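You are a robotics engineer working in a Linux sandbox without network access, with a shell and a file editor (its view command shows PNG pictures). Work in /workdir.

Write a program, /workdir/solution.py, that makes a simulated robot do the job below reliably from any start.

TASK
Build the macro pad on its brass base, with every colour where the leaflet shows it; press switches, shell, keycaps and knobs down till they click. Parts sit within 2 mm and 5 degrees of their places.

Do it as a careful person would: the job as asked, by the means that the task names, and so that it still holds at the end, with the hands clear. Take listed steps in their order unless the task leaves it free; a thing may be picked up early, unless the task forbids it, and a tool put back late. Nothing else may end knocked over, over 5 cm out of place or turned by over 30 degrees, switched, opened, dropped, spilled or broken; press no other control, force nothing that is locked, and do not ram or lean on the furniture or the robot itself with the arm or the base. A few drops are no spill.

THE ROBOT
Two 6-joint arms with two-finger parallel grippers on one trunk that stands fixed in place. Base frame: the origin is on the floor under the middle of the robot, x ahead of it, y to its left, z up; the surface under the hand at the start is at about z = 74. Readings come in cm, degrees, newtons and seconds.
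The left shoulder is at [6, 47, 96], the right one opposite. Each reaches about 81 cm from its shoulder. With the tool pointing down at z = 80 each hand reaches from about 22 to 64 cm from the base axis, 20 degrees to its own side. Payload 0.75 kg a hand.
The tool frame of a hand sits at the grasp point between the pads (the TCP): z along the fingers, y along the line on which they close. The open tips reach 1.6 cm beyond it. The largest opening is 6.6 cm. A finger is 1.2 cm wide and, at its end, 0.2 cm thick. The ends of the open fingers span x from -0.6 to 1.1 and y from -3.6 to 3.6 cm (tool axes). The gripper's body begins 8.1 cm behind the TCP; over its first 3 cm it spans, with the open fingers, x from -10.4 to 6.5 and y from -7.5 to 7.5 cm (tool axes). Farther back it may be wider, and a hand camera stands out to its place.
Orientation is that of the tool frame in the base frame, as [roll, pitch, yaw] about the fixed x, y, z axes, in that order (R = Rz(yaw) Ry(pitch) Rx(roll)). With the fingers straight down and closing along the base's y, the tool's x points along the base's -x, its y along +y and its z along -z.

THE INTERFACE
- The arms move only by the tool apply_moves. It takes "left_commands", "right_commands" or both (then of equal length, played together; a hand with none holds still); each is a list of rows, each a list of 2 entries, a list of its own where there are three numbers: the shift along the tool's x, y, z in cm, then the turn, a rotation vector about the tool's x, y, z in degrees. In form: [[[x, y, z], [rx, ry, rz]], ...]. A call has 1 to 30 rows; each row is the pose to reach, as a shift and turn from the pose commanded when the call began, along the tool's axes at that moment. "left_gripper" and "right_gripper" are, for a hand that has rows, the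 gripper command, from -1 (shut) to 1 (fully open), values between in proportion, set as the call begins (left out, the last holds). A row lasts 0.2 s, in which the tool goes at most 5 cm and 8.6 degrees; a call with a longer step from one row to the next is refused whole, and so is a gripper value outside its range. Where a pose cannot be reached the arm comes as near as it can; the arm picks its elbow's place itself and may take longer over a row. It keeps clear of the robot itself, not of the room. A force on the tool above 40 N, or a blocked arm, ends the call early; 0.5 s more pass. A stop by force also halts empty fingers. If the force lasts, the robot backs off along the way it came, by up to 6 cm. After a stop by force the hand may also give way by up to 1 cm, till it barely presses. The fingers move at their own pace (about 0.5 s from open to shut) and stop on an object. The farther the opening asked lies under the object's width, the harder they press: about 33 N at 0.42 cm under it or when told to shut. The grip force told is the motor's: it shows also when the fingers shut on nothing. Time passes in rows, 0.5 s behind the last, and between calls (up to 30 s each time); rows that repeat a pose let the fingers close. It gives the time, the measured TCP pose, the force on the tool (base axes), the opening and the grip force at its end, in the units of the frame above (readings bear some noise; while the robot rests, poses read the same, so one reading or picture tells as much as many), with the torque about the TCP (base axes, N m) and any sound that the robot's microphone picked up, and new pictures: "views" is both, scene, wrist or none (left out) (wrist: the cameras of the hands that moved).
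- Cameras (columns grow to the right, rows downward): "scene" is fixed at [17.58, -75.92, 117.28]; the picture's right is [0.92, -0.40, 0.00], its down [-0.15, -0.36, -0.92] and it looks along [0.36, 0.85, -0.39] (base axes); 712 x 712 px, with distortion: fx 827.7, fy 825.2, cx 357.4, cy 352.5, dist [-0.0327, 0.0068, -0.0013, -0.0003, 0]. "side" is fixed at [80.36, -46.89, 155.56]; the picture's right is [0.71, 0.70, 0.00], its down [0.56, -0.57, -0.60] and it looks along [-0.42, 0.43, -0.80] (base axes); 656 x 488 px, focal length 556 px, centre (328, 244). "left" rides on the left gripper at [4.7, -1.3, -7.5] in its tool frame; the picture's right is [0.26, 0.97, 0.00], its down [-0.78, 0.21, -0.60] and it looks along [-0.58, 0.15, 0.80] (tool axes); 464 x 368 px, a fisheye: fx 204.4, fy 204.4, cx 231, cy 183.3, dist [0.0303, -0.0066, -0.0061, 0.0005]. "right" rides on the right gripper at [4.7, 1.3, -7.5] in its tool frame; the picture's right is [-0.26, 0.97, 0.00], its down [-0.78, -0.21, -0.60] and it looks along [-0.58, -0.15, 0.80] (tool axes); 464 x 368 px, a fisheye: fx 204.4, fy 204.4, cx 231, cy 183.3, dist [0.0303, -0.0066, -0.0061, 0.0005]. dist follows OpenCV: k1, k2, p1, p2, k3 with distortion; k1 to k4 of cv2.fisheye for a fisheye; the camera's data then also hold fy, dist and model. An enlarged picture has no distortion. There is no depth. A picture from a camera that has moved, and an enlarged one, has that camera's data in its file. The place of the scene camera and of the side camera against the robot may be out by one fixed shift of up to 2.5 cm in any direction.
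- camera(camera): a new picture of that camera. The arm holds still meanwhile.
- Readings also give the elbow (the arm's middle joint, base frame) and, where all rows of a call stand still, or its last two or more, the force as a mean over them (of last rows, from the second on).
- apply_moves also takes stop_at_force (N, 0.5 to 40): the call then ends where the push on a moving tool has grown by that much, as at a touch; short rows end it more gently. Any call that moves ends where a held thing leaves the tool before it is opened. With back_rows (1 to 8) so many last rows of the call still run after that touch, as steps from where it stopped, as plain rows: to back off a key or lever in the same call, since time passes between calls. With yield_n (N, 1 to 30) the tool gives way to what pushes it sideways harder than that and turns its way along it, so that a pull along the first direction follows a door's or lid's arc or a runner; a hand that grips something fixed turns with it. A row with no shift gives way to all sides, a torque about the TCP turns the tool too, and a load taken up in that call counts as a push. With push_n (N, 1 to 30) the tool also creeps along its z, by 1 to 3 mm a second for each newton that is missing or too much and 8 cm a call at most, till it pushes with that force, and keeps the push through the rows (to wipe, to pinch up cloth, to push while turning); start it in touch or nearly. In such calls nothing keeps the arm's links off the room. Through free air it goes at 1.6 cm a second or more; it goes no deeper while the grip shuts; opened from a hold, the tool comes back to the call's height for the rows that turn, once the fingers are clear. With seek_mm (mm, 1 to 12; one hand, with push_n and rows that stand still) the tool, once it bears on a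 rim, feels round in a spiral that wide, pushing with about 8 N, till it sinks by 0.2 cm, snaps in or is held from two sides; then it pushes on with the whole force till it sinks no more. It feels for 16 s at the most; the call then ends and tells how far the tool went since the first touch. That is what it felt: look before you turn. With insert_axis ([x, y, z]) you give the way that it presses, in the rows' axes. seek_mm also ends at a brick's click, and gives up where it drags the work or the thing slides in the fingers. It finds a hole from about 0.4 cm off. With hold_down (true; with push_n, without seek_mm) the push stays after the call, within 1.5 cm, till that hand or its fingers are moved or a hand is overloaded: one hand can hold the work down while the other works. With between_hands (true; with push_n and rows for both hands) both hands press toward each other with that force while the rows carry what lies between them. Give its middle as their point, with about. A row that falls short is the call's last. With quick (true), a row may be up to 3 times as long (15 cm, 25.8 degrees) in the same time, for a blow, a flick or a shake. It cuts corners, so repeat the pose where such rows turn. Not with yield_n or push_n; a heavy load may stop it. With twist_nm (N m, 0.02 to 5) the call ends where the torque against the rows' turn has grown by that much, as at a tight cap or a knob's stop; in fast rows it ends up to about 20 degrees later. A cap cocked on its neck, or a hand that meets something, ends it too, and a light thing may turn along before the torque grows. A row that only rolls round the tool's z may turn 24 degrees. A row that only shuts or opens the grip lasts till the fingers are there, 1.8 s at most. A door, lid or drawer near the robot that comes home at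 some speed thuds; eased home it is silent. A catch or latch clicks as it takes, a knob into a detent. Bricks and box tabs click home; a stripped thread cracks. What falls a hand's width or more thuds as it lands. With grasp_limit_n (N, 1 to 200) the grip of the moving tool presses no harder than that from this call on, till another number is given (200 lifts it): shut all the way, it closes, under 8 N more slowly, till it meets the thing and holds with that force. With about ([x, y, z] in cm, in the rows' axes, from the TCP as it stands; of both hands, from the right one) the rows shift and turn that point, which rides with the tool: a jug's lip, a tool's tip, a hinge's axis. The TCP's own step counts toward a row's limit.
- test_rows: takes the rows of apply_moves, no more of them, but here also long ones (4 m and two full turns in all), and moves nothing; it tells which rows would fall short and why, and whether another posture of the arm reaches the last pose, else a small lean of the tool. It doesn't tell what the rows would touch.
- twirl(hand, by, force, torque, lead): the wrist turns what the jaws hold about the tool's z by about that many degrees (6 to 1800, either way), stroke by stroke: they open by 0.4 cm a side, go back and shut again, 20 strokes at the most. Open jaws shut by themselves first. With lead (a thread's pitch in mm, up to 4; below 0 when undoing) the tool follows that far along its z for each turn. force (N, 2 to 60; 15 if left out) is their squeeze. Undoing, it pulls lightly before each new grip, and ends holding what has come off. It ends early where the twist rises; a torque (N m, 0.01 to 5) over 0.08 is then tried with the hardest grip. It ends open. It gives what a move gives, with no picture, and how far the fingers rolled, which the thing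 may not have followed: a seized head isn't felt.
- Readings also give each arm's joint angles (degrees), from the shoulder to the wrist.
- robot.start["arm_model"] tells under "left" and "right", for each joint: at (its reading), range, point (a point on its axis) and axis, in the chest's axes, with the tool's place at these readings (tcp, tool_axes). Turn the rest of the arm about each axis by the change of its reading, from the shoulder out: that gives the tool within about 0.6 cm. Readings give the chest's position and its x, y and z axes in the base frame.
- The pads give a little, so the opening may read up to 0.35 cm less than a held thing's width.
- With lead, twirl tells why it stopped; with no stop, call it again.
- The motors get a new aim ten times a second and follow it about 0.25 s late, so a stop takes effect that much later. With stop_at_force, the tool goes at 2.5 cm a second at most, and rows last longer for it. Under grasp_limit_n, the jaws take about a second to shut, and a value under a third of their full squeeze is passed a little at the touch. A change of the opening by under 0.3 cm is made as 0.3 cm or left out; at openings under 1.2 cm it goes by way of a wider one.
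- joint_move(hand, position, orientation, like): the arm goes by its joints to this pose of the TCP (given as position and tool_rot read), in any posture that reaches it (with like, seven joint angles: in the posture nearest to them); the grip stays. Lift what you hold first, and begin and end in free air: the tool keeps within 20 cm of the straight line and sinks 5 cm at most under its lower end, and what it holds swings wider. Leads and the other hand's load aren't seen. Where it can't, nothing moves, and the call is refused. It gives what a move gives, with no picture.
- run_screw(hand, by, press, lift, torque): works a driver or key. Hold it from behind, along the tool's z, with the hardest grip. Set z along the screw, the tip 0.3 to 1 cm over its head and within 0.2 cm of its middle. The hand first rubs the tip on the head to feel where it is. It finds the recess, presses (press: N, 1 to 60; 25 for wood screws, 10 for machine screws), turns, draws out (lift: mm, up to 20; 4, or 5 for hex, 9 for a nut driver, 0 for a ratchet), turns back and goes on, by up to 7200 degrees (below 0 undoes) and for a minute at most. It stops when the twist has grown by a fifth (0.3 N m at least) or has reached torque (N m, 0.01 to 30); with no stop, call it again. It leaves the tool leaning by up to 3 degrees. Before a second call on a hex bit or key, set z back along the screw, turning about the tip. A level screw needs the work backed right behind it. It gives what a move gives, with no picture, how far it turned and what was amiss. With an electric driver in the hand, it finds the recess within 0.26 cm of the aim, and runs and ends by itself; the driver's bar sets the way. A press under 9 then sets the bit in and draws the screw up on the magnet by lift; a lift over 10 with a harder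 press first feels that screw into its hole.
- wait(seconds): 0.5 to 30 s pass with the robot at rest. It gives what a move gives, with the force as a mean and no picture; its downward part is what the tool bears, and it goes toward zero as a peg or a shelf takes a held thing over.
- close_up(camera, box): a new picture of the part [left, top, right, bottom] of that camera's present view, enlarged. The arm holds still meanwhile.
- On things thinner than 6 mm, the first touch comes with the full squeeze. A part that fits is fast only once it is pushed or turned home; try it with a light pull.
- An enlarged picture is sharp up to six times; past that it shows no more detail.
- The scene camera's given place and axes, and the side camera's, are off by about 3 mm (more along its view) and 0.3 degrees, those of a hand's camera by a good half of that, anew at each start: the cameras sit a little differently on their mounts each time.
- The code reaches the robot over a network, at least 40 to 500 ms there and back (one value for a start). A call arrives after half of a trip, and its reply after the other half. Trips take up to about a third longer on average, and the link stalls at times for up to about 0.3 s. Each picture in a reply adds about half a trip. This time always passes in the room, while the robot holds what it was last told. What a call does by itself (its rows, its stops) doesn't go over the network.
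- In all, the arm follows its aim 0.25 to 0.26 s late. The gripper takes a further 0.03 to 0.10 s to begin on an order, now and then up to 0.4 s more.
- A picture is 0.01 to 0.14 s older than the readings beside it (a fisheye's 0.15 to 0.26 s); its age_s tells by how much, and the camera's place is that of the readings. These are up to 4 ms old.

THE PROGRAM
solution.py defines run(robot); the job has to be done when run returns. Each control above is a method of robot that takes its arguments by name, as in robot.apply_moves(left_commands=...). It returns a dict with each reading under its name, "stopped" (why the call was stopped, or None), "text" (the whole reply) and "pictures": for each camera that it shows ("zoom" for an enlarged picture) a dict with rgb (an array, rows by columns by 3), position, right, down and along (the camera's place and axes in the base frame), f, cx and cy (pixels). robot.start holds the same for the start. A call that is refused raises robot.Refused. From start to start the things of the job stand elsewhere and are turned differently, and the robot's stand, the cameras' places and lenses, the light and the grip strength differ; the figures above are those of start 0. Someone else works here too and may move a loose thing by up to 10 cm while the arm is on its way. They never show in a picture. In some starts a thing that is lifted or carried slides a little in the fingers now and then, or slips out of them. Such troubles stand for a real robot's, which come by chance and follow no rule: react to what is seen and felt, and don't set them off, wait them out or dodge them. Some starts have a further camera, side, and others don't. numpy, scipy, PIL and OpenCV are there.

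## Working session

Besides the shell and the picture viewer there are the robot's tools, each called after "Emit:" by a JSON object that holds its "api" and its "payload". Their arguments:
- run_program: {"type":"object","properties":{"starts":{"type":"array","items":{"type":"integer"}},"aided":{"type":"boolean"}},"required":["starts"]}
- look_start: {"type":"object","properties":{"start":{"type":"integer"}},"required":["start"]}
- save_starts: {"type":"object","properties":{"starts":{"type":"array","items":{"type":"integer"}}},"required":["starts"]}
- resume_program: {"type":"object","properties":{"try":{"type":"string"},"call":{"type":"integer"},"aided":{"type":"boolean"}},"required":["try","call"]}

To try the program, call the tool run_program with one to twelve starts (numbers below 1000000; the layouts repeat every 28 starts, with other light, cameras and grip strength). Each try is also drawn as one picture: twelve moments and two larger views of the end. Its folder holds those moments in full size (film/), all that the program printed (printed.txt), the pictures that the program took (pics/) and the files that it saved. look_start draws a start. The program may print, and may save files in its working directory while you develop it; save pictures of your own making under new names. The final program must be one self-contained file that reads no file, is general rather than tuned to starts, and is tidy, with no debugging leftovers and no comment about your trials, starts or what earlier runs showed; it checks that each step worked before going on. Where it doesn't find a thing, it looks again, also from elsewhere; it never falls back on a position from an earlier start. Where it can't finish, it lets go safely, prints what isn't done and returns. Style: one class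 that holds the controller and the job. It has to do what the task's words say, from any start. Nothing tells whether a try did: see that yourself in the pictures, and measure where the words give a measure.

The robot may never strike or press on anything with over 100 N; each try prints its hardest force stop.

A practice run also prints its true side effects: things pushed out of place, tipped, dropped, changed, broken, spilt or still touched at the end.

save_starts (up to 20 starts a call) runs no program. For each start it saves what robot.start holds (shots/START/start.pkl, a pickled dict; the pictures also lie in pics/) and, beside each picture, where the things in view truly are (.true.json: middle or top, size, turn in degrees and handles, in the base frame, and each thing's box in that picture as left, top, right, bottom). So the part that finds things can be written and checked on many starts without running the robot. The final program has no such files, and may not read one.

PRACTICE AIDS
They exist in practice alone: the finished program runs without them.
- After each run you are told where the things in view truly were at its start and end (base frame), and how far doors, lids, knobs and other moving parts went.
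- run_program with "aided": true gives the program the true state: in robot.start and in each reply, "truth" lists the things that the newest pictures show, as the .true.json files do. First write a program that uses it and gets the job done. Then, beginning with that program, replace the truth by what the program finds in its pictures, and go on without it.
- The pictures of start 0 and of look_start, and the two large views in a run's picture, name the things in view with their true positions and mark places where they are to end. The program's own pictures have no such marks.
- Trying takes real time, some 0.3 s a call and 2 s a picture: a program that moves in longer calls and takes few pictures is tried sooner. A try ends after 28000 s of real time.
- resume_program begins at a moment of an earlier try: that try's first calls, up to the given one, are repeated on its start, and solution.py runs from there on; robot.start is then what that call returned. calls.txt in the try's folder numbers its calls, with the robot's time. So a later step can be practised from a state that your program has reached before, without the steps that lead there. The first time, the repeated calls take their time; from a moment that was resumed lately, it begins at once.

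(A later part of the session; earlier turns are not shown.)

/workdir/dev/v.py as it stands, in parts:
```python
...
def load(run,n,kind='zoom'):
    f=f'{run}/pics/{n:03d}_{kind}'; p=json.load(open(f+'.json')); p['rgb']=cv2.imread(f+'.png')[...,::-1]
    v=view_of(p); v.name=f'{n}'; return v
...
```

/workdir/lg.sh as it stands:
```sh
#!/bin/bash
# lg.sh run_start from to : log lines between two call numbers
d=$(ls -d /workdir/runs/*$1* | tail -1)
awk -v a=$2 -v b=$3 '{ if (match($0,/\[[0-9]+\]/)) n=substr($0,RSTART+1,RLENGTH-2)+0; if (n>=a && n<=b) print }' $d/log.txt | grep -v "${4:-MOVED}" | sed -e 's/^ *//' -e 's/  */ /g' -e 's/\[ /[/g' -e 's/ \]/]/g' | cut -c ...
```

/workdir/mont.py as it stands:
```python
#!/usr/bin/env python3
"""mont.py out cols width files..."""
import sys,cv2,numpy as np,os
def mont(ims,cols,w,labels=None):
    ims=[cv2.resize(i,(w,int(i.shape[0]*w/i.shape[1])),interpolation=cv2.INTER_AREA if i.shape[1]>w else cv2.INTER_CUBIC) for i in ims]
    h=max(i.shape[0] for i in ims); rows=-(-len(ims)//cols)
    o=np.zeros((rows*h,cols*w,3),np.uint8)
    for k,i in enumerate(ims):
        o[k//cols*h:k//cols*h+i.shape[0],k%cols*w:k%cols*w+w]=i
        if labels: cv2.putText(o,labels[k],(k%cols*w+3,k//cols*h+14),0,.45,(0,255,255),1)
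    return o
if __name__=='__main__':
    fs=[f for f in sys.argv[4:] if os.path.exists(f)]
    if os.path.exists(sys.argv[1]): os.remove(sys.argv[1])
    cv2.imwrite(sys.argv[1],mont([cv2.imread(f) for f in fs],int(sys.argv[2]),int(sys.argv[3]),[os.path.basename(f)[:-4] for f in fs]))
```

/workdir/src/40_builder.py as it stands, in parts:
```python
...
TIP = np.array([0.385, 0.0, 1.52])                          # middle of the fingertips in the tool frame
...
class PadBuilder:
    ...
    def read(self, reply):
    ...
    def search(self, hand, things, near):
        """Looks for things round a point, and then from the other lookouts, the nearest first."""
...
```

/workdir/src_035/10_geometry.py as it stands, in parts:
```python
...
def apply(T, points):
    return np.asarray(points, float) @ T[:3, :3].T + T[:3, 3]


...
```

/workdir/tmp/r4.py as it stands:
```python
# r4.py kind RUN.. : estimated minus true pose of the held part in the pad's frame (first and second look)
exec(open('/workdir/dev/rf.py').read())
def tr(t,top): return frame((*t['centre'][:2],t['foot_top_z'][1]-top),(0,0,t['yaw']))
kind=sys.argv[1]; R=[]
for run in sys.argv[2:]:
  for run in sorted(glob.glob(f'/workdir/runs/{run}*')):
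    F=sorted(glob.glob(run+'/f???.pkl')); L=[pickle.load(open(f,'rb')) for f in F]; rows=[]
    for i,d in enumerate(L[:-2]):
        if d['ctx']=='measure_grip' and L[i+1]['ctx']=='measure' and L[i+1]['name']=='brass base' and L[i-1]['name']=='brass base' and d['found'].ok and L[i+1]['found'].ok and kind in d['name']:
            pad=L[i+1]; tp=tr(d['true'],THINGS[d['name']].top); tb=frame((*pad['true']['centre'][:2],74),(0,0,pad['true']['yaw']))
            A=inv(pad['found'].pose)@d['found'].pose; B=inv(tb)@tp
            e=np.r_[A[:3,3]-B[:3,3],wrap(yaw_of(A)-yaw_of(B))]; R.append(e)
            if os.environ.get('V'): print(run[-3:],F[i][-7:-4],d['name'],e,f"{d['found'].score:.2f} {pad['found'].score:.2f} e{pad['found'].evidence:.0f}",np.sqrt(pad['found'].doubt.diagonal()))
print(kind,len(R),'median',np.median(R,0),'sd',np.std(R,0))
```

```bash
cd /workdir && cat > tmp/fs.py <<'E'
# fs.py kind RUN.. : tip positions (x,y,h; where - goal) after each call of the first final lower
exec(open('/workdir/dev/rf.py').read()); TIP=np.array([.385,0,1.52])
rows=[]
for r in sys.argv[2:]:
  for run in sorted(glob.glob(f'/workdir/runs/{r}*')):
    J={n:h for n,c,h in pickle.load(open(run+'/joints.pkl','rb'))}; cur=None
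    for l in open(run+'/log.txt'):
        m=re.search(r'> insert (\w+) (\w+) (\w+)',l)
        if m: cur=m.group(3); hand=int(m.group(1)=='right'); col=m.group(2)
        m=re.search(r'\[(\d+)\] lower (\d+) \(0\.\d+, 0.2, 0.5\) \[([^\]]*)\]',l)
        if m and cur==sys.argv[1]:
            cur=None; n,k=int(m.group(1)),int(m.group(2)); v=np.array(m.group(3).split(),float)
            ns=sorted(i for i in J if i<=n)[-k-1:]
            P=np.array([apply(J[i][hand][2],TIP) for i in ns]); P=P-P[-1]+v[:3]
            rows.append((v[2],run[-3:],col,P,[J[i][hand][1][2] for i in ns]))
rows.sort(key=lambda r:r[0])
if os.environ.get('V'):
  for h,run,col,P,F in rows: print(run,col[:4],' | '.join('%5.2f %5.2f %4.2f'%tuple(p)+' %2.0f'%f for p,f in zip(P,F)))
for name,sel in (('ok',[r for r in rows if r[0]<.33]),('stall',[r for r in rows if r[0]>=.33])):
    for k in range(3):
        A=np.array([r[3][k] for r in sel if len(r[3])>k]); print(name,k,len(A),A.mean(0),A.std(0))
E
V=1 python3 -W ignore tmp/fs.py switch 037;  python3 -W ignore tmp/fs.py switch 035
```

```text
209 oran  0.01  0.06 0.72 -0 | -0.00  0.08 0.49  1 |  0.01  0.03 0.06  2
185 teal  0.02 -0.01 0.80  1 |  0.00 -0.03 0.46  3 | -0.00  0.08 0.36  2 | -0.06  0.09 0.07  5
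188 teal -0.01  0.01 0.84  1 | -0.02  0.01 0.51  1 |  0.03  0.04 0.34  2 |  0.02 -0.04 0.07  1
183 oran  0.00  0.03 0.96  0 |  0.02  0.04 0.72  1 |  0.02  0.04 0.44  2 |  0.04  0.16 0.39  6 | -0.08  0.03 0.10  7
189 oran -0.01  0.03 0.83  0 | -0.01 -0.04 0.55  1 |  0.03  0.10 0.37  1 | -0.01  0.04 0.11  1
189 purp  0.00  0.04 0.80 -1 | -0.09  0.08 0.70  2 | -0.06  0.05 0.35  1 | -0.01  0.11 0.12  3
188 oran  0.03 -0.01 0.81  0 | -0.00  0.05 0.60 -0 |  0.00 -0.04 0.38  5 |  0.01 -0.04 0.37  8 | -0.03 -0.08 0.15  6
184 purp  0.02  0.03 0.94  0 | -0.01 -0.01 0.58  1 | -0.07 -0.14 0.16  1
185 oran  0.07 -0.02 0.78  1 |  0.04  0.14 0.63  2 | -0.05  0.04 0.38  2 | -0.07  0.17 0.16  1
190 oran  0.03 -0.01 0.87  1 | -0.01  0.04 0.63  1 | -0.00  0.00 0.25  0 |  0.02  0.00 0.16  1
209 pink  0.01  0.03 0.72  1 |  0.04 -0.08 0.45 -0 |  0.02 -0.07 0.16  4
183 teal  0.01  0.03 0.94  1 | -0.16 -0.06 0.49  1 | -0.03  0.12 0.35  3 | -0.01  0.12 0.33  4 | -0.03  0.05 0.17  5
184 oran  0.00 -0.02 0.92  0 | -0.12 -0.11 0.41  2 | -0.02 -0.03 0.17  6
189 pink -0.01 -0.02 0.90 -0 |  0.00 -0.01 0.47  1 |  0.03  0.05 0.39  2 |  0.01  0.02 0.27  2 | -0.03  0.01 0.17  3
183 pink  0.05  0.07 0.77  0 | -0.04 -0.04 0.52  1 | -0.07 -0.00 0.28  1 | -0.04  0.03 0.18  4
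189 whit -0.03 -0.02 0.81  1 | -0.06  0.05 0.67  0 | -0.00  0.04 0.35  1 |  0.02  0.06 0.18  2
202 whit -0.01 -0.02 0.87  0 |  0.02 -0.01 0.71  2 |  0.02 -0.07 0.41  2 |  0.04 -0.11 0.24  4 |  0.02 -0.10 0.18  6
189 teal  0.04  0.03 0.80  1 |  0.01 -0.04 0.55  0 |  0.02  0.01 0.25  1 |  0.04  0.06 0.19  1
190 teal -0.01  0.04 0.78  1 |  0.05  0.01 0.42  1 |  0.11  0.04 0.19  6
183 whit  0.07 -0.00 0.85  1 |  0.08  0.13 0.79  1 | -0.05 -0.01 0.31  2 | -0.03  0.01 0.20  2
185 pink -0.00 -0.01 0.94  1 |  0.08  0.12 0.67  1 | -0.02  0.06 0.37  2 | -0.04  0.13 0.20  1
190 pink  0.06  0.04 0.94  0 |  0.11  0.11 0.73 -0 |  0.06  0.02 0.34  2 |  0.07  0.08 0.20  3
190 whit  0.04  0.00 0.91  0 |  0.09  0.08 0.72  0 |  0.13  0.07 0.47  2 |  0.06 -0.01 0.20  3
185 whit  0.01  0.00 0.74 -0 |  0.07  0.09 0.74  0 |  0.06  0.02 0.45  1 | -0.05  0.05 0.21  2
190 purp  0.03  0.05 0.73  1 |  0.09  0.05 0.39  1 |  0.09  0.12 0.25  2 |  0.09  0.10 0.21  6
184 whit  0.02  0.04 0.84  0 | -0.11 -0.12 0.32  1 | -0.05 -0.03 0.22  3
188 whit  0.03  0.05 0.90  1 | -0.04  0.01 0.55  2 | -0.01 -0.02 0.24  0 |  0.01  0.01 0.22  4
202 oran -0.00 -0.01 0.94  1 | -0.07 -0.08 0.54  6 |  0.04  0.02 0.45  4 |  0.08 -0.01 0.25 11 |  0.07 -0.01 0.25  8 |  0.07 -0.01 0.25  9
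185 purp  0.02  0.06 0.88  1 |  0.04 -0.00 0.60  1 |  0.02 -0.04 0.49  8 |  0.03  0.01 0.44  8 |  0.02  0.10 0.37  9
209 purp  0.01  0.04 0.86 -0 |  0.03  0.06 0.57  1 |  0.07  0.06 0.42  3 |  0.11  0.18 0.44  5 |  0.11  0.16 0.41  9
184 pink  0.00 -0.05 0.78  0 | -0.03 -0.04 0.45  6 | -0.03 -0.03 0.43 10 | -0.03 -0.03 0.43 11
209 teal  0.03  0.03 0.82  0 |  0.02 -0.04 0.46  3 |  0.14  0.16 0.42  5 |  0.16  0.23 0.43  7
184 teal -0.00 -0.00 0.93  0 |  0.02 -0.01 0.59  1 |  0.03  0.03 0.47  4 |  0.07  0.10 0.46  6 |  0.07  0.11 0.46  8
188 oran -0.03  0.02 0.92  0 | -0.01  0.03 0.72  1 |  0.03  0.08 0.48  4 |  0.03  0.08 0.48  7 |  0.06  0.17 0.46 10
183 oran  0.04 -0.05 0.96 -0 |  0.01  0.04 0.80  1 |  0.06  0.12 0.49  4 |  0.08  0.13 0.48  8 |  0.09  0.15 0.47  9
183 purp  0.02  0.03 0.77 -0 |  0.04  0.05 0.68  1 |  0.06  0.11 0.52  2 |  0.08  0.14 0.49  6 |  0.08  0.14 0.47  8
202 teal  0.03 -0.01 0.81  0 | -0.01  0.09 0.63 -1 | -0.01  0.07 0.49  8 |  0.05  0.13 0.49  6 |  0.05  0.12 0.47  9
184 teal  0.04 -0.01 0.73  1 |  0.08  0.06 0.50  2 |  0.11  0.12 0.49  7 |  0.12  0.12 0.50  7
188 purp  0.00  0.04 0.72 -1 |  0.07  0.12 0.62  0 |  0.07  0.11 0.51  6 |  0.08  0.13 0.50  9 |  0.07  0.12 0.50  9
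188 pink -0.02  0.02 0.74  1 |  0.01  0.12 0.66  1 | -0.02  0.08 0.51  8 | -0.01  0.09 0.51  8 | -0.01  0.09 0.50  9
184 purp  0.00  0.03 0.75  0 | -0.01  0.09 0.64  0 | -0.05  0.14 0.52  6 | -0.04  0.16 0.51 12 | -0.04  0.17 0.51 11
184 pink  0.03 -0.00 0.84 -1 |  0.03  0.06 0.57  1 |  0.02  0.11 0.52  6 |  0.03  0.16 0.52 12
183 oran  0.01  0.01 0.65  0 |  0.04  0.02 0.59  1 |  0.10  0.12 0.53  4
184 purp  0.00 -0.04 0.74  1 |  0.12  0.11 0.64  1 |  0.06  0.16 0.53  7 |  0.07  0.18 0.53  9 |  0.08  0.19 0.53 10
202 whit  0.03  0.01 0.86  1 |  0.01  0.15 0.72  1 | -0.09  0.07 0.54  5 | -0.06  0.10 0.54  7 | -0.05  0.15 0.54  8
184 purp -0.01 -0.01 0.93  0 |  0.04  0.04 0.60  1 |  0.05  0.07 0.55  4 |  0.07  0.11 0.55  9
202 purp  0.00 -0.01 0.86 -0 |  0.04  0.10 0.80  2 |  0.05  0.05 0.55  3 |  0.06  0.07 0.55  6 |  0.06  0.08 0.55  6
202 whit -0.01  0.01 0.82 -0 |  0.04  0.10 0.75  1 | -0.05  0.12 0.57  6 | -0.05  0.13 0.57  6 | -0.03  0.16 0.56  9
202 pink -0.00  0.01 0.98  0 |  0.09  0.10 0.86  1 |  0.05  0.02 0.58  4 |  0.07  0.05 0.58  5 |  0.08  0.06 0.57  7
209 whit  0.04  0.07 0.76  1 |  0.06  0.10 0.64  5 |  0.08  0.13 0.65  7 |  0.09  0.12 0.63  9
ok 0 28 [0.02 0.02 0.84] [0.02 0.03 0.07]
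ok 1 28 [-0.    0.01  0.57] [0.07 0.07 0.12]
ok 2 28 [0.01 0.02 0.31] [0.05 0.06 0.1 ]
stall 0 22 [0.01 0.01 0.82] [0.02 0.03 0.09]
stall 1 22 [0.03 0.06 0.64] [0.03 0.05 0.1 ]
stall 2 22 [0.03 0.08 0.51] [0.06 0.05 0.05]
ok 0 42 [0.01 0.02 0.84] [0.03 0.03 0.15]
ok 1 40 [0.01 0.03 0.58] [0.05 0.07 0.13]
ok 2 40 [-0.01  0.    0.32] [0.04 0.05 0.13]
stall 0 15 [0.   0.01 0.84] [0.03 0.03 0.09]
stall 1 15 [0.01 0.07 0.64] [0.04 0.06 0.13]
stall 2 15 [0.01 0.08 0.51] [0.04 0.05 0.06]
```

```bash
cd /workdir && python3 -W ignore tmp/r4.py knob 035 037; python3 -W ignore tmp/ins.py 037 keycap | cut -c1-170;  python3 -W ignore tmp/ins.py 037 knob | cut -c1-170; grep -H "TROUBLE\|STOPPED" runs/037*/log.txt | grep -v "switch doesn't slide" | sed -e 's/runs.037_start//' -e 's/.log.txt: */ /' | cut -c1-130
```

```text
knob 29 median [ 0.03  0.05 -0.09  1.04] sd [0.06 0.1  0.06 5.85]

183  802 red keyca pick 0.02 tips 0.32 s0.80 h0.18 b8:-0.08 b14:-0.23 b20:-0.29 !keycap doesn't go down !ap was gripped too low
183  870 red keyca pick 0.07 tips 0.50 s0.82 h-0.01 b8:-0.32 SNAP b14:-0.22 True [0.1 0.02 0.04 -1.] 0
183  912 yellow ke pick 0. tips 0.56 s0.74 h-0.01 b8:-0.05 SNAP b14:-0.11 True [-0.01 0.06 0.04 -1.] 0
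183  966 green key pick 0.01 tips 0.48 s0.80 h0.04 b8:-0.13 b14:-0.27 SNAP b20:-0.27 True [0.09 -0.01 0.04 -1.] 0
183 1015 blue keyc pick 0.06 tips 0.26 s0.79 h0.06 b8:-0.15 SNAP b14:-0.15 True [0.09 0.02 0.04 -1.] 0
183 1058 grey keyc pick 0.06 tips 0.24 s0.76 h0.06 SNAP b8:-0.16 True [0.08 -0.05 0.04 -1.] 0
184  803 red keyca pick -0.01 !s now the measured one !cap isn't where it was !s now the measured one !cap isn't where it was !cap isn't where it was !cap isn't where it 
185  703 red keyca pick 0.06 tips 0.58 s0.75 h0.01 SNAP b8:-0.09 True [0. 0.1 0.04 -1.] 0
185  764 yellow ke pick -0.08 tips 0.51 s0.71 h-0.04 SNAP b8:-0.08 True [-0. 0. 0.04 -2.] 0
185  824 green key pick 0.03 tips 0.58 s0.79 h-0.03 SNAP b8:-0.11 True [-0.01 0. 0.04 -1.] 0
185  898 blue keyc pick -0.54 tips 0.20 s0.78 h0.01 SNAP b8:-0.14 True [-0.01 0. 0.04 -1.] 0 !cap isn't where it was
185  948 grey keyc pick -0.09 tips 0.18 s0.76 h0.01 SNAP b8:-0.11 True [-0.02 0. 0.04 -2.] 0
188  630 red keyca pick -0.06 tips 0.56 s0.81 h0.06 b8:-0.18 SNAP b14:-0.14 True [0.08 0.05 0.04 0.] 0
188  667 yellow ke pick -0.09 tips 0.52 s0.78 h-0.03 b8:-0.05 SNAP b14:-0.10 True [0.09 0.08 0.04 0.] 0
188  707 green key pick 0.02 tips 0.60 s0.77 h0.03 b8:-0.12 SNAP b14:-0.10 True [0.08 0.02 0.04 0.] 0
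188  747 blue keyc pick -0.02 tips 0.53 s0.79 h0.07 b8:-0.13 SNAP b14:-0.13 True [-0.01 0.06 0.04 0.] 0
188  788 grey keyc pick 0.07 tips 0.59 s0.71 h-0.01 b8:-0.04 SNAP b14:-0.12 True [-0.01 0.09 0.04 0.] 0
189  656 red keyca pick -0.08 tips 0.54 s0.80 h0.02 SNAP b8:-0.20 True [0. 0.12 0.04 -1.] 0
189  711 yellow ke pick 0.06 tips 0.88 s0.80 h0.04 SNAP b8:-0.15 True [-0.01 0.06 0.04 -1.] 0
189  750 green key pick 0.07 tips 0.57 s0.75 h-0.02 b8:-0.05 SNAP b14:-0.09 True [-0.01 0.09 0.04 -1.] 0
189  800 blue keyc pick 0.06 tips 0.66 s0.83 h0.01 SNAP b8:-0.12 True [-0.01 0.02 0.04 0.] 0
189  843 grey keyc pick -0.09 tips 0.47 s0.78 h0.01 SNAP b8:-0.08 True [0.08 0.05 0.04 -1.] 0
190  664 red keyca pick -0.02 tips 0.51 s0.78 h0.03 SNAP b8:-0.19 True [0. 0. 0.04 0.] 0
190  704 yellow ke pick 0.04 tips 0.54 s0.73 h0.37 h0.06 SNAP b8:-0.16 True [-0. 0. 0.04 0.] 0
190  758 green key pick -0.09 tips 0.43 s0.74 h0.00 b8:-0.05 SNAP b14:-0.29 True [-0.01 0.1 0.04 0.] 0
190  805 blue keyc pick 0.01 tips 0.50 s0.82 h0.01 b8:-0.04 SNAP b14:-0.12 True [-0.01 0. 0.04 0.] 0
190  850 grey keyc pick -0.03 tips 0.36 s0.72 h0.05 b8:-0.07 SNAP b14:-0.24 True [0.08 0. 0.04 0.] 0
202  669 red keyca pick -0.15 tips 0.24 s0.79 h-0.03 SNAP b8:-0.16 True [-0.01 0.04 0.04 -1.] 0
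202  715 yellow ke pick -0.12 SNAP !s now the measured one !cap isn't where it was !cap isn't where it was !ound the yellow keycap !cap isn't where it was !cap isn't wher
209  679 red keyca pick 0.02 SNAP h-0.31 True [-0.01 0.06 0.04 -1.] 0
209  743 yellow ke pick -0.01 tips 0.58 s0.76 h0.03 SNAP b8:-0.11 True [-0.01 0.06 0.04 -1.] 0
209  781 green key pick -0.02 tips 0.54 s0.71 h0.05 SNAP b8:-0.12 True [-0.01 -0.04 0.04 -1.] 0
209  835 blue keyc pick 0.02 tips 0.40 s0.73 h-0.02 SNAP b8:-0.13 True [-0.11 -0.04 0.04 -0.] 0
209  902 grey keyc pick -0.08 tips 0.45 s0.69 h0.00 SNAP b8:-0.18 True [-0.02 -0.04 0.04 -1.] 0

183 1104 gold knob pick -0.04 tips 0.55 s0.55 h0.03 b8:-0.04 SNAP b14:-0.12 True [0.1 -0.04 0.02 -1.] 0
183 1149 silver kn pick -0.06 tips 0.44 s0.49 h0.06 SNAP b8:-0.11 True [0.1 -0.04 0.02 -1.] 0
185 1004 gold knob pick -0.14 tips 0.42 s0.60 h0.05 SNAP b8:-0.11 True [0. -0.1 0.02 -7.] 0
185 1043 silver kn pick -0.05 tips 0.47 s0.52 h0.14 SNAP b8:-0.11 True [0. 0. 0.02 -7.] 0
188  828 gold knob pick -0.05 tips 0.69 s0.57 h0.03 b8:-0.12 SNAP b14:-0.13 True [0.02 0.06 0.02 1.] 0
188  869 silver kn pick -0.04 tips 0.56 s0.55 h0.02 b8:-0.06 SNAP b14:-0.11 True [0.04 0.11 0.02 1.] 0
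189  882 gold knob pick -0.13 tips 0.75 s0.61 h0.06 b8:-0.04 SNAP b14:-0.13 True [0. -0.04 0.02 3.] 0
189  927 silver kn pick -0.05 tips 0.46 s0.58 h0.06 SNAP b8:-0.11 True [0. -0.03 0.02 18.] 0
190  895 gold knob pick 0.01 tips 0.52 s0.61 h0.08 SNAP b8:-0.12 True [0.1 0. 0.02 -1.] 0
190  941 silver kn pick 0.01 tips 0.47 s0.56 h0.16 SNAP b8:-0.13 True [0. 0. 0.02 1.] 0
209  937 gold knob pick 0.02 tips 0.77 s0.59 h-0.02 SNAP b8:-0.10 True [0.01 0. 0.02 -2.] 0
209  981 silver kn pick -0.08 tips 0.51 s0.51 h0.03 SNAP b8:-0.10 True [-0.09 0.05 0.02 -2.] 0
183 [835] TROUBLE in assemble: the red keycap doesn't go down
183 [850] TROUBLE in assemble: the red keycap was gripped too low
184 STOPPED 804 stopped in row 16 (right hand): the held thing left the tool; the commanded pose is now the measured one
184 [804] TROUBLE in insert: stopped in row 16 (right hand): the held thing left the tool; the commanded pose is now the measured 
184 [818] TROUBLE in seize: the red keycap isn't where it was
184 STOPPED 830 stopped in row 4 (right hand): the force on the tool passed its limit at 46 N (the readings are from after the sto
184 [830] TROUBLE in seize: stopped in row 4 (right hand): the force on the tool passed its limit at 46 N (the readings are from a
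184 [837] TROUBLE in seize: the red keycap isn't where it was
184 [850] TROUBLE in seize: the red keycap isn't where it was
184 [863] TROUBLE in seize: the red keycap isn't where it was
185 STOPPED 607 stopped in row 4 (left hand): the held thing left the tool; the commanded pose is now the measured one
185 [607] TROUBLE in pick: stopped in row 4 (left hand): the held thing left the tool; the commanded pose is now the measured one
185 [930] TROUBLE in seize: the grey keycap isn't where it was
189 [85] TROUBLE in seize: the grip on the green board missed
189 [161] TROUBLE in seize: the grip on the black case tray missed
190 [147] TROUBLE in seize: the fingers don't get round the black case tray
190 [170] TROUBLE in seize: the grip on the black case tray missed
202 STOPPED 497 stopped in row 5 (right hand): the held thing left the tool; the commanded pose is now the measured one
202 [497] TROUBLE in insert: stopped in row 5 (right hand): the held thing left the tool; the commanded pose is now the measured o
202 STOPPED 716 stopped in row 6 (right hand): the held thing left the tool; the commanded pose is now the measured one
202 [716] TROUBLE in insert: stopped in row 6 (right hand): the held thing left the tool; the commanded pose is now the measured o
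202 [731] TROUBLE in seize: the yellow keycap isn't where it was
202 [740] TROUBLE in seize: the yellow keycap isn't where it was
202 [757] TROUBLE in seize: the fingers don't get round the yellow keycap
202 [769] TROUBLE in seize: the yellow keycap isn't where it was
202 [778] TROUBLE in seize: the yellow keycap isn't where it was
202 [817] TROUBLE in seize: the fingers don't get round the black key tray
209 [288] TROUBLE in assemble: the teal switch doesn't lie in its place
209 STOPPED 314 stopped in row 4 (right hand): the held thing left the tool; the commanded pose is now the measured one
209 [314] TROUBLE in pick: stopped in row 4 (right hand): the held thing left the tool; the commanded pose is now the measured one
```

```bash
cd /workdir && python3 -W ignore tmp/ins.py 035 keycap | grep -o "tips [0-9.-]*" | awk '{printf "%s ",$2}'; echo; ./lg.sh 037_start202 705 820 NOTHING | cut -c1-150 | grep -v "^err" | head -70
```

```text
0.21 0.26 0.17 0.22 0.29 0.35 0.25 0.29 0.18 0.29 0.45 0.41 0.47 0.24 0.06 0.56 0.40 0.28 0.31 0.53 0.53 0.55 0.37 0.36 0.07 0.44 0.08 0.06 0.47 0.17 0.27 0.49 0.55 0.45 0.45 0.59 0.46 0.49 0.27 0.19 0.06 0.18 0.50 0.23 0.31 0.17 0.13 0.25 0.44 0.17 0.22 
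[707] lower 3 (np.float64(1.564), 0.2) [0.05 0.03 1.6 -0.23 0.87 -0.09] [-3.2 -0.8 0.3] 3.02
[708] v207 measure yellow keycap [49.29 -37.97 74.51 -0.64 -0.59 -89.36] d [-0.03 0.02 0.05 0.06 0.03 -0.03] 0.86 e153 0.1s 
[712] lower 4 (0, 0.08) [0.07 0.03 -0.12 -0.19 1.11 0.03] [0.4 -0.1 0.8] 3.02
grip 1.7 [-1.2 0.4 3.2]
[715] v208 measure_grip yellow keycap [49.26 -38.12 76.55 -1.16 -0.52 -89.13] d [0.05 -0.11 -0. -0.45 -0.61 0.1] 0.86 e133 0.1s 
[715] > insert right yellow keycap
SOUND 716 heard: thud
STOPPED 716 stopped in row 6 (right hand): the held thing left the tool; the commanded pose is now the measured one
[716] TROUBLE in insert: stopped in row 6 (right hand): the held thing left the tool; the commanded pose is now the measured one
[716] > recover
[716] > let_go right
== assemble yellow keycap: call 720 t 1030
[720] > assemble yellow keycap
[720] > lies_ready right yellow keycap
[720] > look_out right [49.15 -32.38 74.]
[723] v209 confirm yellow keycap [46.2 -36.59 75.1 2.9 -0.61 -76.46] d [-0.09 0.08 0.7 2.89 -0.65 1.81] 0.64 e34 0.0s 
[723] > ready_pad right
[723] > seize right yellow keycap hold [0. 0. 0.22 0. 0. 0.] cost -0.25
[726] v210 measure yellow keycap [46.08 -36.48 74.68 0.71 -2.53 -77.42] d [-0.05 0.47 -0.39 -1.24 -2.09 -0.97] 0.48 e44 0.2s NO
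[726] v211 measure yellow keycap [45.99 -36.06 74.26 14.45 7.32 -76.32] d [-0.08 0.43 -0.42 13.78 9.69 1.98] 0.56 e58 0.6s 
[730] lower 3 (np.float64(1.564), 0.2) [-0.01 -0.05 1.59 -0.19 0.51 -0.19] [-1.1 0.5 0.8] 3.0
[731] v212 measure yellow keycap [46.06 -36.37 74.44 14.18 7.41 -75.77] d [0.06 -0.31 0.18 -0.2 -0.04 0.55] 0.35 e28 0.1s NO
[731] TROUBLE in seize: the yellow keycap isn't where it was
[731] > recover
== assemble yellow keycap: call 734 t 1054
[734] > assemble yellow keycap
[734] > lies_ready right yellow keycap
[734] > look_out right [45.99 -36.06 74.]
[737] v213 confirm yellow keycap [46.74 -36.86 73.28 1.7 -2.6 -76.4] d [0.49 -0.02 -1.12 1.66 -2.63 1.86] 0.61 e30 0.0s 
[737] > ready_pad right
[737] > seize right yellow keycap hold [0. 0. 0.57 0. 0. 0.] cost 0.16
[740] v214 measure yellow keycap [46.19 -37.62 73.15 1.98 -1.59 -77.79] d [-0.1 -0.45 -0.23 1.09 -0.08 -1.38] 0.15 e-19 0.2s NO
[740] v215 measure yellow keycap [46.12 -37.24 72.62 20.65 0.39 -77.77] d [-0.07 0.38 -0.53 18.68 1.96 -0.37] 0.22 e-5 0.3s NO
[740] TROUBLE in seize: the yellow keycap isn't where it was
[740] > recover
== assemble yellow keycap: call 743 t 1072
[743] > assemble yellow keycap
[743] > lies_ready right yellow keycap
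[743] > look_out right [46.29 -37.17 74.]
[746] v216 confirm yellow keycap [46.26 -37.01 73.39 -1. -2.83 -77.04] d [0.37 0.16 -1.01 -1.03 -2.82 1.29] 0.62 e31 0.0s 
[746] > ready_pad right
[746] > seize right yellow keycap hold [0. 0. 0.42 0. 0. 0.] cost 0.09
[749] v217 measure yellow keycap [45.69 -35.82 73.8 -1.23 0.03 -77.53] d [0.02 0.92 0.24 -0.88 1.38 -0.54] 0.43 e34 0.2s NO
[749] v218 measure yellow keycap [45.84 -35.79 73.81 -1.36 1.47 -77.18] d [0.16 0.03 0.01 -0.13 1.44 0.32] 0.56 e56 0.4s 
[753] lower 3 (np.float64(1.564), 0.2) [0.07 0.05 1.64 -0.07 0.25 -0.14] [-0.5 0.4 1.4] 2.97
[754] v219 measure yellow keycap [45.94 -35.85 73.53 -2.16 1.14 -77.27] d [0.1 -0.06 -0.28 -0.8 -0.33 -0.09] 0.51 e65 0.1s 
[757] lower 3 (0, 0.08) [0.2 0.08 1.03 0.14 -0.04 0.16] [-6.8 -2.3 19.] 3.02
[757] TROUBLE in seize: the fingers don't get round the yellow keycap
[757] > recover
MOVED 759 grey pad keycap [49.2, -32.9, 75.0] -89.0 -> [51.7, -32.5, 75.0] -77.0 tilt 0 [74.4, 75.5]
== assemble yellow keycap: call 760 t 1100
[760] > assemble yellow keycap
[760] > lies_ready right yellow keycap
[760] > ready_pad right
[760] > seize right yellow keycap hold [0. 0. 0.22 0. 0. 0.] cost 0.16
[763] v220 measure yellow keycap [45.58 -36.23 73.62 -4.84 0.97 -78.75] d [-0.34 -0.22 -0.04 -0. 0.1 -0.02] 0.45 e44 0.2s NO
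[763] v221 measure yellow keycap [45.51 -36.3 74.04 0.76 5.54 -78.35] d [-0.06 -0.07 0.42 5.63 4.58 0.32] 0.54 e68 0.4s 
[768] lower 4 (np.float64(1.564), 0.2) [-0.04 0.01 1.53 0.16 -0.06 -0.02] [-0.4 -0.5 0.6] 3.0
[769] v222 measure yellow keycap [45.6 -36.25 74.01 0.77 5.23 -78.38] d [0.08 0.05 -0.03 0.01 -0.31 -0.04] 0.24 e-3 0.2s NO
[769] TROUBLE in seize: the yellow keycap isn't where it was
[769] > recover
== assemble yellow keycap: call 772 t 1116
[772] > assemble yellow keycap
[772] > lies_ready right yellow keycap
[772] > look_out right [45.51 -36.3 74.]
[775] v223 confirm yellow keycap [45.76 -38.27 73.44 2.83 -2.14 -77.23] d [0.37 -0.02 -0.96 2.81 -2.17 1.01] 0.62 e31 0.0s 
[775] > ready_pad right
[775] > seize right yellow keycap hold [0. 0. 0.42 0. 0. 0.] cost 0.12
[778] v224 measure yellow keycap [44.68 -38.86 73.69 1.08 -1.66 -78.33] d [-0.67 -0. 0.06 -0.3 -0.52 -0.91] 0.04 e-40 0.2s NO
[778] v225 measure yellow keycap [44.74 -39.49 73.55 -2.65 19.4 -80.06] d [0.07 -0.62 -0.13 -3.98 21.03 -1.43] 0.09 e-31 0.5s NO
```

```bash
cd /workdir && ./lg.sh 037_start184 795 832 NOTHING | cut -c1-150 | grep -v "^err" | head -40; cat tmp/ov.py
```

```text
[800] lower 7 (0, 0.08) [0.03 0.05 -0.01 0.2 0.02 -0.32] [-3.1 -1.7 0.4] 3.0
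grip 1.73 [-2.1 -0.8 0.]
[803] v203 measure_grip red keycap [49.18 -23.85 76.37 -1.72 0.31 -87.84] d [0.13 -0.14 0.02 -0.54 0.26 0.14] 0.80 e129 0.1s 
[803] > insert right red keycap
STOPPED 804 stopped in row 16 (right hand): the held thing left the tool; the commanded pose is now the measured one
[804] TROUBLE in insert: stopped in row 16 (right hand): the held thing left the tool; the commanded pose is now the measured one
[804] > recover
[804] > let_go right
== assemble red keycap: call 808 t 1189
[808] > assemble red keycap
[808] > lies_ready right red keycap
[808] > look_out right [29.25 2.55 74.]
[811] v204 confirm red keycap [28.56 -2.02 76.12 -1.33 -1.48 -87.02] d [0.21 0.3 -0.64 -1.36 -1.45 3.] 0.62 e32 0.0s 
[811] > seize right red keycap hold [0. 0. 0.57 0. 0. 0.] cost 0.11
[814] v205 measure red keycap [28.33 -1.88 76.07 -0.09 -0.67 -87.82] d [-0.13 0.07 -0.08 1.02 0.51 -0.82] 0.46 e43 0.2s NO
[814] v206 measure red keycap [28.32 -1.71 75.51 8. 8.21 -86.95] d [-0.01 0.16 -0.56 8.15 8.82 1.48] 0.56 e59 0.5s 
[817] lower 3 (np.float64(1.564), 0.2) [0.03 -0.09 0.73 -2.65 1.1 -0.2] [-0.1 -1.1 3.8] 3.06
[818] v207 measure red keycap [28.44 -1.72 75.69 8.47 7.17 -86.57] d [0.12 -0.01 0.18 0.51 -1.09 0.22] 0.38 e32 0.2s NO
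[818] TROUBLE in seize: the red keycap isn't where it was
[818] > recover
== assemble red keycap: call 821 t 1206
[821] > assemble red keycap
[821] > lies_ready right red keycap
[821] > look_out right [28.32 -1.71 74.]
[825] v208 confirm red keycap [28.39 -1.9 76.03 -0.3 -1.89 -87.43] d [0.26 0.49 -0.73 -0.34 -1.89 2.57] 0.59 e29 0.1s 
[825] > seize right red keycap hold [0. 0. 0.57 0. 0. 0.] cost 0.14
[828] v209 measure red keycap [28.28 -2.14 76.12 -0.6 -1.05 -88.04] d [0.15 -0.31 -0. -0.47 0.1 -0.61] 0.47 e42 0.2s NO
[828] v210 measure red keycap [28.28 -1.7 75.76 12.87 4.66 -87.31] d [-0. 0.44 -0.36 13.49 5.63 1.28] 0.57 e59 0.5s 
STOPPED 830 stopped in row 4 (right hand): the force on the tool passed its limit at 46 N (the readings are from after the stop); the commanded pose i
[830] TROUBLE in seize: stopped in row 4 (right hand): the force on the tool passed its limit at 46 N (the readings are from after the stop); the comm
[830] > recover
== assemble red keycap: call 834 t 1224
exec(open('/workdir/dev/rf.py').read())
# ov.py cols width run:n ...   overlays with fingers
ims=[];lab=[]
for a in sys.argv[3:]:
    run,n=a.split(':'); d=shot(glob.glob(f'/workdir/runs/*{run}*')[-1] if 0 else sorted(glob.glob(f'/workdir/runs/*{run}*'))[-1],int(n))
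    for v in d.views: ims.append(draw(v,[(d.form,d.found.pose)]+d.others,k=1)); lab.append(a)
cv2.imwrite('/workdir/tmp/a.png',mont(ims,int(sys.argv[1]),int(sys.argv[2]),lab))
```

```bash
cd /workdir && cat tmp/ovc.py; python3 -W ignore tmp/ovc.py 4 300 037_start202:209 037_start202:211 037_start202:212 037_start202:219 037_start184:204 037_start184:206 037_start184:207 037_start184:210; ls runs/037_start202 | grep state | tr '\n' ' '; ls runs/037_start184 | grep state | tr '\n' ' '
```

```text
exec(open('/workdir/dev/rf.py').read())
# ovc.py cols width run:n ... cropped raw + overlay pairs
ims=[];lab=[]
for a in sys.argv[3:]:
    run,n=a.split(':'); d=shot(sorted(glob.glob(f'/workdir/runs/*{run}*'))[-1],int(n)); v=d.views[0]
    s=seen_edges(v,d.form,d.found.pose,d.others,2.); pl,st=edge_peaks(v,s,4,4); fo=(st*np.exp(-.5*(pl/1.2)**2)).max(1)
    k=3; im=cv2.resize(v.rgb[...,::-1],None,fx=k,fy=k,interpolation=cv2.INTER_CUBIC); raw=im.copy()
    for p,f in zip(s.pixels,fo): cv2.circle(im,tuple(np.round(((p+.5)*k-.5)*16).astype(int)),20,(0,255,0) if f>.35 else (0,0,255),-1,cv2.LINE_AA,4)
    c=(s.pixels.min(0)+s.pixels.max(0))/2*k; w=int((np.ptp(s.pixels,axis=0).max()/2+12)*k)
    for x in (raw,im): ims.append(cv2.getRectSubPix(x,(2*w,2*w),tuple(np.round(c)+.5))); lab.append(f'{a} {d.found.score:.2f}')
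cv2.imwrite('/workdir/tmp/a.png',mont(ims,int(sys.argv[1]),int(sys.argv[2]),lab))
state_111.pkl state_185.pkl state_277.pkl state_333.pkl state_34.pkl state_393.pkl state_447.pkl state_484.pkl state_501.pkl state_552.pkl state_592.pkl state_647.pkl state_700.pkl state_720.pkl state_734.pkl state_743.pkl state_760.pkl state_772.pkl state_781.pkl state_803.pkl state_820.pkl state_856.pkl state_151.pkl state_231.pkl state_329.pkl state_364.pkl state_418.pkl state_463.pkl state_47.pkl state_498.pkl state_543.pkl state_584.pkl state_632.pkl state_669.pkl state_723.pkl state_777.pkl state_808.pkl state_821.pkl state_834.pkl state_840.pkl state_853.pkl state_866.pkl state_885.pkl state_927.pkl 
```

View /workdir/tmp/a.png

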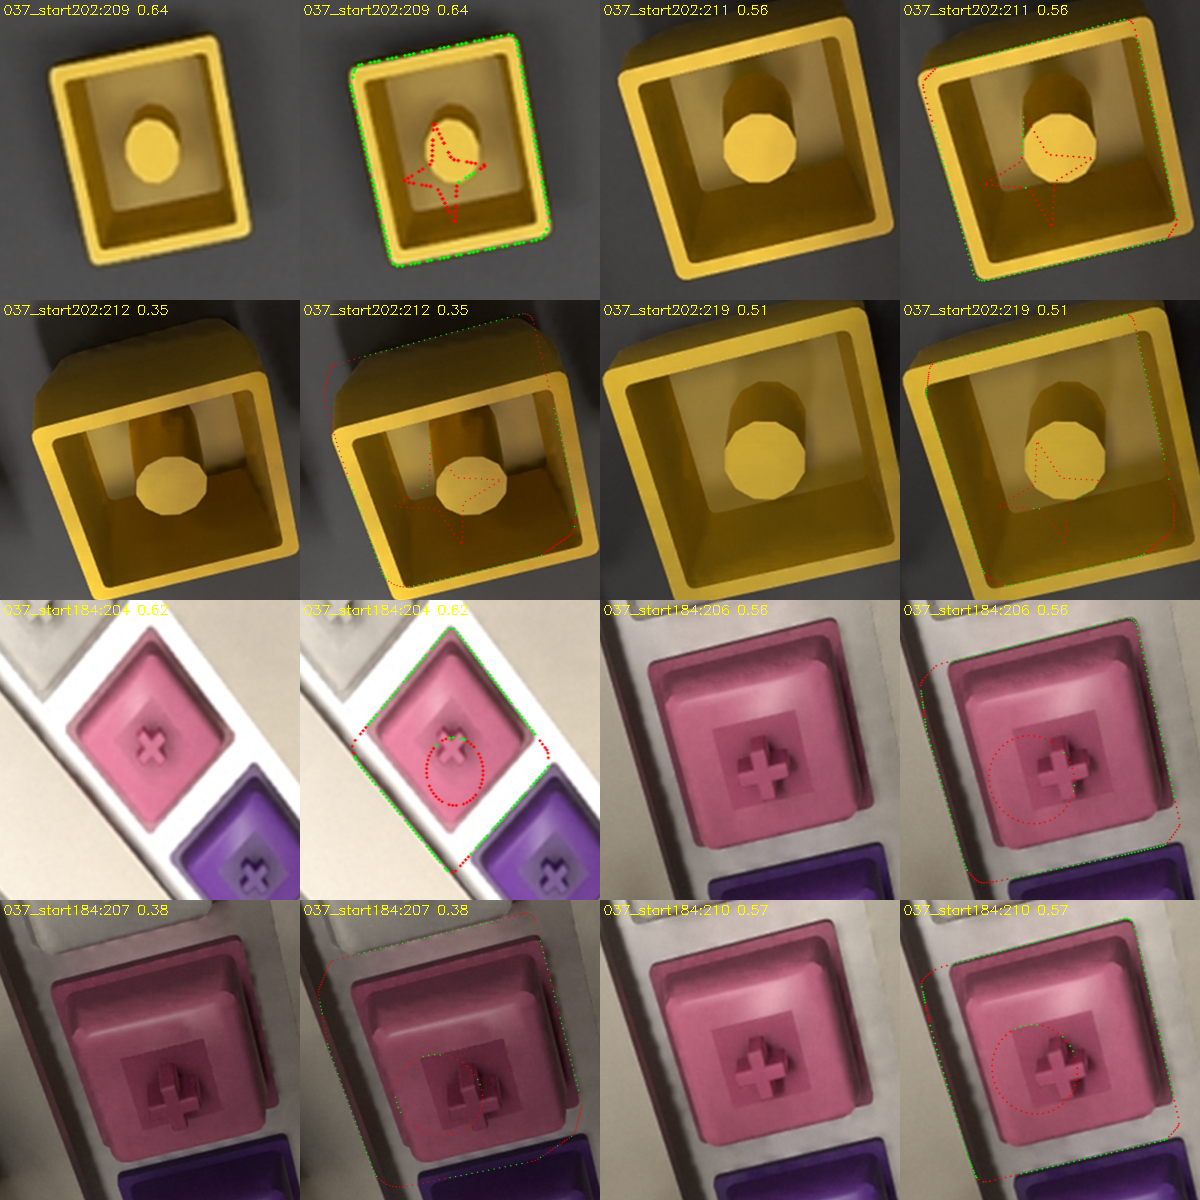

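```bash
cd /workdir && cat > tmp/sc.py <<'E'
# sc.py RUN.. : percentiles of the accepted scores by kind and context
import glob,re,sys,numpy as np
R={}
for r in sys.argv[1:]:
  for run in sorted(glob.glob(f'/workdir/runs/{r}*')):
    last=None
    for l in open(run+'/log.txt'):
        m=re.search(r'\[(\d+)\] v\d+ (\w+) (\w+) (\w+(?: tray)?) .* (\d\.\d\d) e(\S+)',l)
        if m:
            k=(m.group(4),m.group(2),run,m.group(1),m.group(3))
            if 'NO' not in l: R[k]=max(R.get(k,0),float(m.group(5)))
G={}
for k,v in R.items(): G.setdefault(k[:2],[]).append((v,k[2][-3:],k[3],k[4]))
for k in sorted(G):
    v=sorted(G[k]); print(k,len(v),np.percentile([x[0] for x in v],[5,50]).round(2),' '.join(f'{x[0]:.2f}@{x[1]}:{x[2]}{x[3][:2]}' for x in v[:5]))
E
python3 tmp/sc.py 035 037 | grep "keycap\|switch\|knob"; python3 - <<'E'
import pickle
s=pickle.load(open('/workdir/shots/0/start.pkl','rb')); print(s['arm_model']['right']['range'])
E
```

```text
('keycap', 'confirm') 207 [0.58 0.79] 0.55@205:941bl 0.56@221:21gr 0.57@184:41gr 0.57@189:35gr 0.58@184:843re
('keycap', 'measure') 271 [0.56 0.81] 0.50@205:904bl 0.51@184:858re 0.51@202:754ye 0.51@205:874bl 0.52@205:914bl
('keycap', 'measure_grip') 254 [0.73 0.79] 0.62@183:835re 0.68@209:904gr 0.69@209:910gr 0.70@204:852gr 0.71@185:772ye
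('knob', 'confirm') 76 [0.56 0.63] 0.54@205:237go 0.54@221:382go 0.55@197:290go 0.56@183:31si 0.56@205:966go
('knob', 'measure') 90 [0.54 0.61] 0.51@199:1098si 0.53@199:1136si 0.53@209:969si 0.54@209:1006si 0.54@220:1116si
('knob', 'measure_grip') 90 [0.52 0.58] 0.48@183:1151si 0.49@183:1158si 0.51@185:1046si 0.51@209:989si 0.52@185:1051si
('switch', 'confirm') 184 [0.36 0.6 ] 0.30@221:338wh 0.30@221:45wh 0.31@221:614wh 0.32@221:345wh 0.33@221:55wh
('switch', 'measure') 311 [0.47 0.55] 0.39@197:361pu 0.41@209:412pu 0.41@221:601wh 0.42@209:411pu 0.43@183:515pu
('switch', 'measure_grip') 337 [0.4  0.47] 0.36@221:678wh 0.37@202:526wh 0.37@205:480pi 0.37@209:573wh 0.38@185:459pu
[[-175.0, 175.0], [-104.0, 70.0], [0.0, 0.0], [2.0, 178.0], [-175.0, 175.0], [-105.0, 126.0], [-175.0, 175.0]]
```

```bash
cd /workdir && cat >> tmp/sc.py <<'E'
if len(sys.argv)>1:
    for k in (('keycap','measure'),('keycap','confirm')): print(' '.join(f'{x[0]:.2f}@{x[1]}:{x[2]}{x[3][:2]}' for x in sorted(G[k])[:34]))
E
python3 tmp/sc.py 035 037 | tail -2; cat dev/v.py | head -60
```

```text
0.50@205:904bl 0.51@184:858re 0.51@202:754ye 0.51@205:874bl 0.52@205:914bl 0.52@209:834gr 0.53@184:845re 0.54@202:763ye 0.54@205:890bl 0.54@205:930bl 0.55@209:874gr 0.56@184:814re 0.56@188:777gr 0.56@202:726ye 0.56@202:749ye 0.57@184:828re 0.57@209:850gr 0.57@209:890gr 0.58@214:807gr 0.58@220:1029gr 0.60@183:1047gr 0.60@185:939gr 0.60@207:757gr 0.60@220:1025gr 0.61@185:942gr 0.61@190:838gr 0.62@185:925gr 0.63@221:991gr 0.64@207:761gr 0.64@221:987gr 0.65@190:843gr 0.65@222:792gr 0.66@183:1052gr 0.67@200:753gr
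0.55@205:941bl 0.56@221:21gr 0.57@184:41gr 0.57@189:35gr 0.58@184:843re 0.58@184:856re 0.58@197:27gr 0.58@204:336gr 0.58@209:38gr 0.58@209:38gr 0.58@221:375gr 0.59@183:341gr 0.59@183:36gr 0.59@184:825re 0.59@185:303gr 0.59@185:39gr 0.59@190:41gr 0.59@199:30gr 0.59@202:29gr 0.59@205:901bl 0.59@205:911bl 0.59@209:831gr 0.59@220:29gr 0.60@184:926gr 0.60@188:293gr 0.60@202:29gr 0.60@205:233gr 0.60@205:36gr 0.60@205:887bl 0.60@205:927bl 0.60@220:329gr 0.61@188:41gr 0.61@189:348gr 0.61@197:298gr
import glob,json,os,sys,pickle,time
sys.path.insert(0,'/workdir')
for _f in sorted(glob.glob('/workdir/src/[0-3]*.py')): exec(compile(open(_f).read(),_f,'exec'))
from mont import mont
np.set_printoptions(precision=2,suppress=True,linewidth=200)
def load(run,n,kind='zoom'):
    f=f'{run}/pics/{n:03d}_{kind}'; p=json.load(open(f+'.json')); p['rgb']=cv2.imread(f+'.png')[...,::-1]
    v=view_of(p); v.name=f'{n}'; return v
def draw(v,items,others=(),k=2,crop=None):
    im=cv2.resize(v.rgb[...,::-1],None,fx=k,fy=k,interpolation=cv2.INTER_CUBIC); allp=[]
    for i,(form,pose) in enumerate(items):
        s=seen_edges(v,form,pose,list(others)+[it for j,it in enumerate(items) if j!=i],3.0)
        for p in s.pixels: cv2.circle(im,tuple(np.round(((p+.5)*k-.5)*16).astype(int)),12,[(0,0,255),(255,0,255),(255,255,0)][i%3],-1,cv2.LINE_AA,4)
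        allp.append(s.pixels)
    allp=np.vstack(allp)
    if crop is not None and len(allp):
        c=(allp.min(0)+allp.max(0))/2*k; w=int(((allp.max(0)-allp.min(0)).max()/2+crop)*k)
        im=cv2.getRectSubPix(im,(2*w,2*w),tuple(np.round(c)+.5))
    return im
def ortho(v,pose,z,hx,hy,k=50,c=(0,0)):
    xs=np.arange(-hx,hx,1/k)+c[0]; ys=np.arange(hy,-hy,-1/k)+c[1]
    X=np.stack(list(np.meshgrid(xs,ys))+[np.full((len(ys),len(xs)),z)],-1)
    return sample(v.rgb[...,::-1].copy(),project(v,apply(inv(v.T)@pose,X)))
def bundle(make,th,sd,groups,iters=8,reach=5,show=True,blur0=2.5):
    """make(th dict, tag)->form ; groups: list of dict(views=[(view,tag,others)], pose, doubt)"""
    th=dict(th); keys=list(sd); th0=np.array([th[k] for k in keys]); n=len(keys)
    for g in groups: g.setdefault('guess',g['pose'])
    for it in range(iters):
        cache={}
        def forms(tag):
            if tag not in cache:
                f0=make(th,tag); D=[]
                for k in keys:
                    for eps in (2e-5,-2e-5):
                        f1=make({**th,k:th[k]+eps},tag)
                        if f1.edges.shape==f0.edges.shape: break
                    D.append((f1.edges[:,:3]-f0.edges[:,:3])/eps if f1.edges.shape==f0.edges.shape else 0*f0.edges[:,:3])
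                cache[tag]=(f0,np.stack(D,-1))
            return cache[tag]
        N=n+6*len(groups); H=np.zeros((N,N)); b=np.zeros(N); sc=[]
        w=1/np.array([sd[k] for k in keys])**2; H[:n,:n]=np.diag(w); b[:n]=w*(th0-[th[k] for k in keys])
        blur=max(.8,blur0*.75**it)
        for gi,g in enumerate(groups):
            sl=slice(n+6*gi,n+6*gi+6); B=np.linalg.inv(g['doubt']); back=inv(g['pose'])@g['guess']
            H[sl,sl]+=B; b[sl]+=B@np.r_[back[:3,3],turn_of(back)]; ss=[]
            for v,tag,others in g['views']:
                f0,D=forms(tag); s=seen_edges(v,f0,g['pose'],others,3.)
                if not len(s.rows): continue
                pl,st=edge_peaks(v,s,int(reach+2*blur),4); like=st*np.exp(-.5*(pl/blur)**2); sh=like/(like.sum(1,keepdims=True)+.15)
                aim=(sh*pl).sum(1)/(sh.sum(1)+1e-9); pull=sh.sum(1)*s.weight
                A=np.zeros((len(aim),N)); A[:,sl]=s.move; A[:,:n]=np.einsum('ni,nik->nk',s.move[:,:3],D[s.rows])
                H+=(A.T*pull)@A; b+=A.T@(pull*aim); ss.append(like.max(1))
            sc.append(np.concatenate(ss).mean() if ss else 0)
        d=np.linalg.solve(H,b)
        for i,k in enumerate(keys): th[k]+=d[i]
        for gi,g in enumerate(groups): g['pose']=g['pose']@frame(d[n+6*gi:n+6*gi+3],d[n+6*gi+3:n+6*gi+6])
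    S=np.sqrt(np.diag(np.linalg.inv(H)))
    if show: print({k:(round(float(th[k]),3),round(float(S[i]),3)) for i,k in enumerate(keys)}); print('scores',np.array(sc))
    return th
def logof(run):
```

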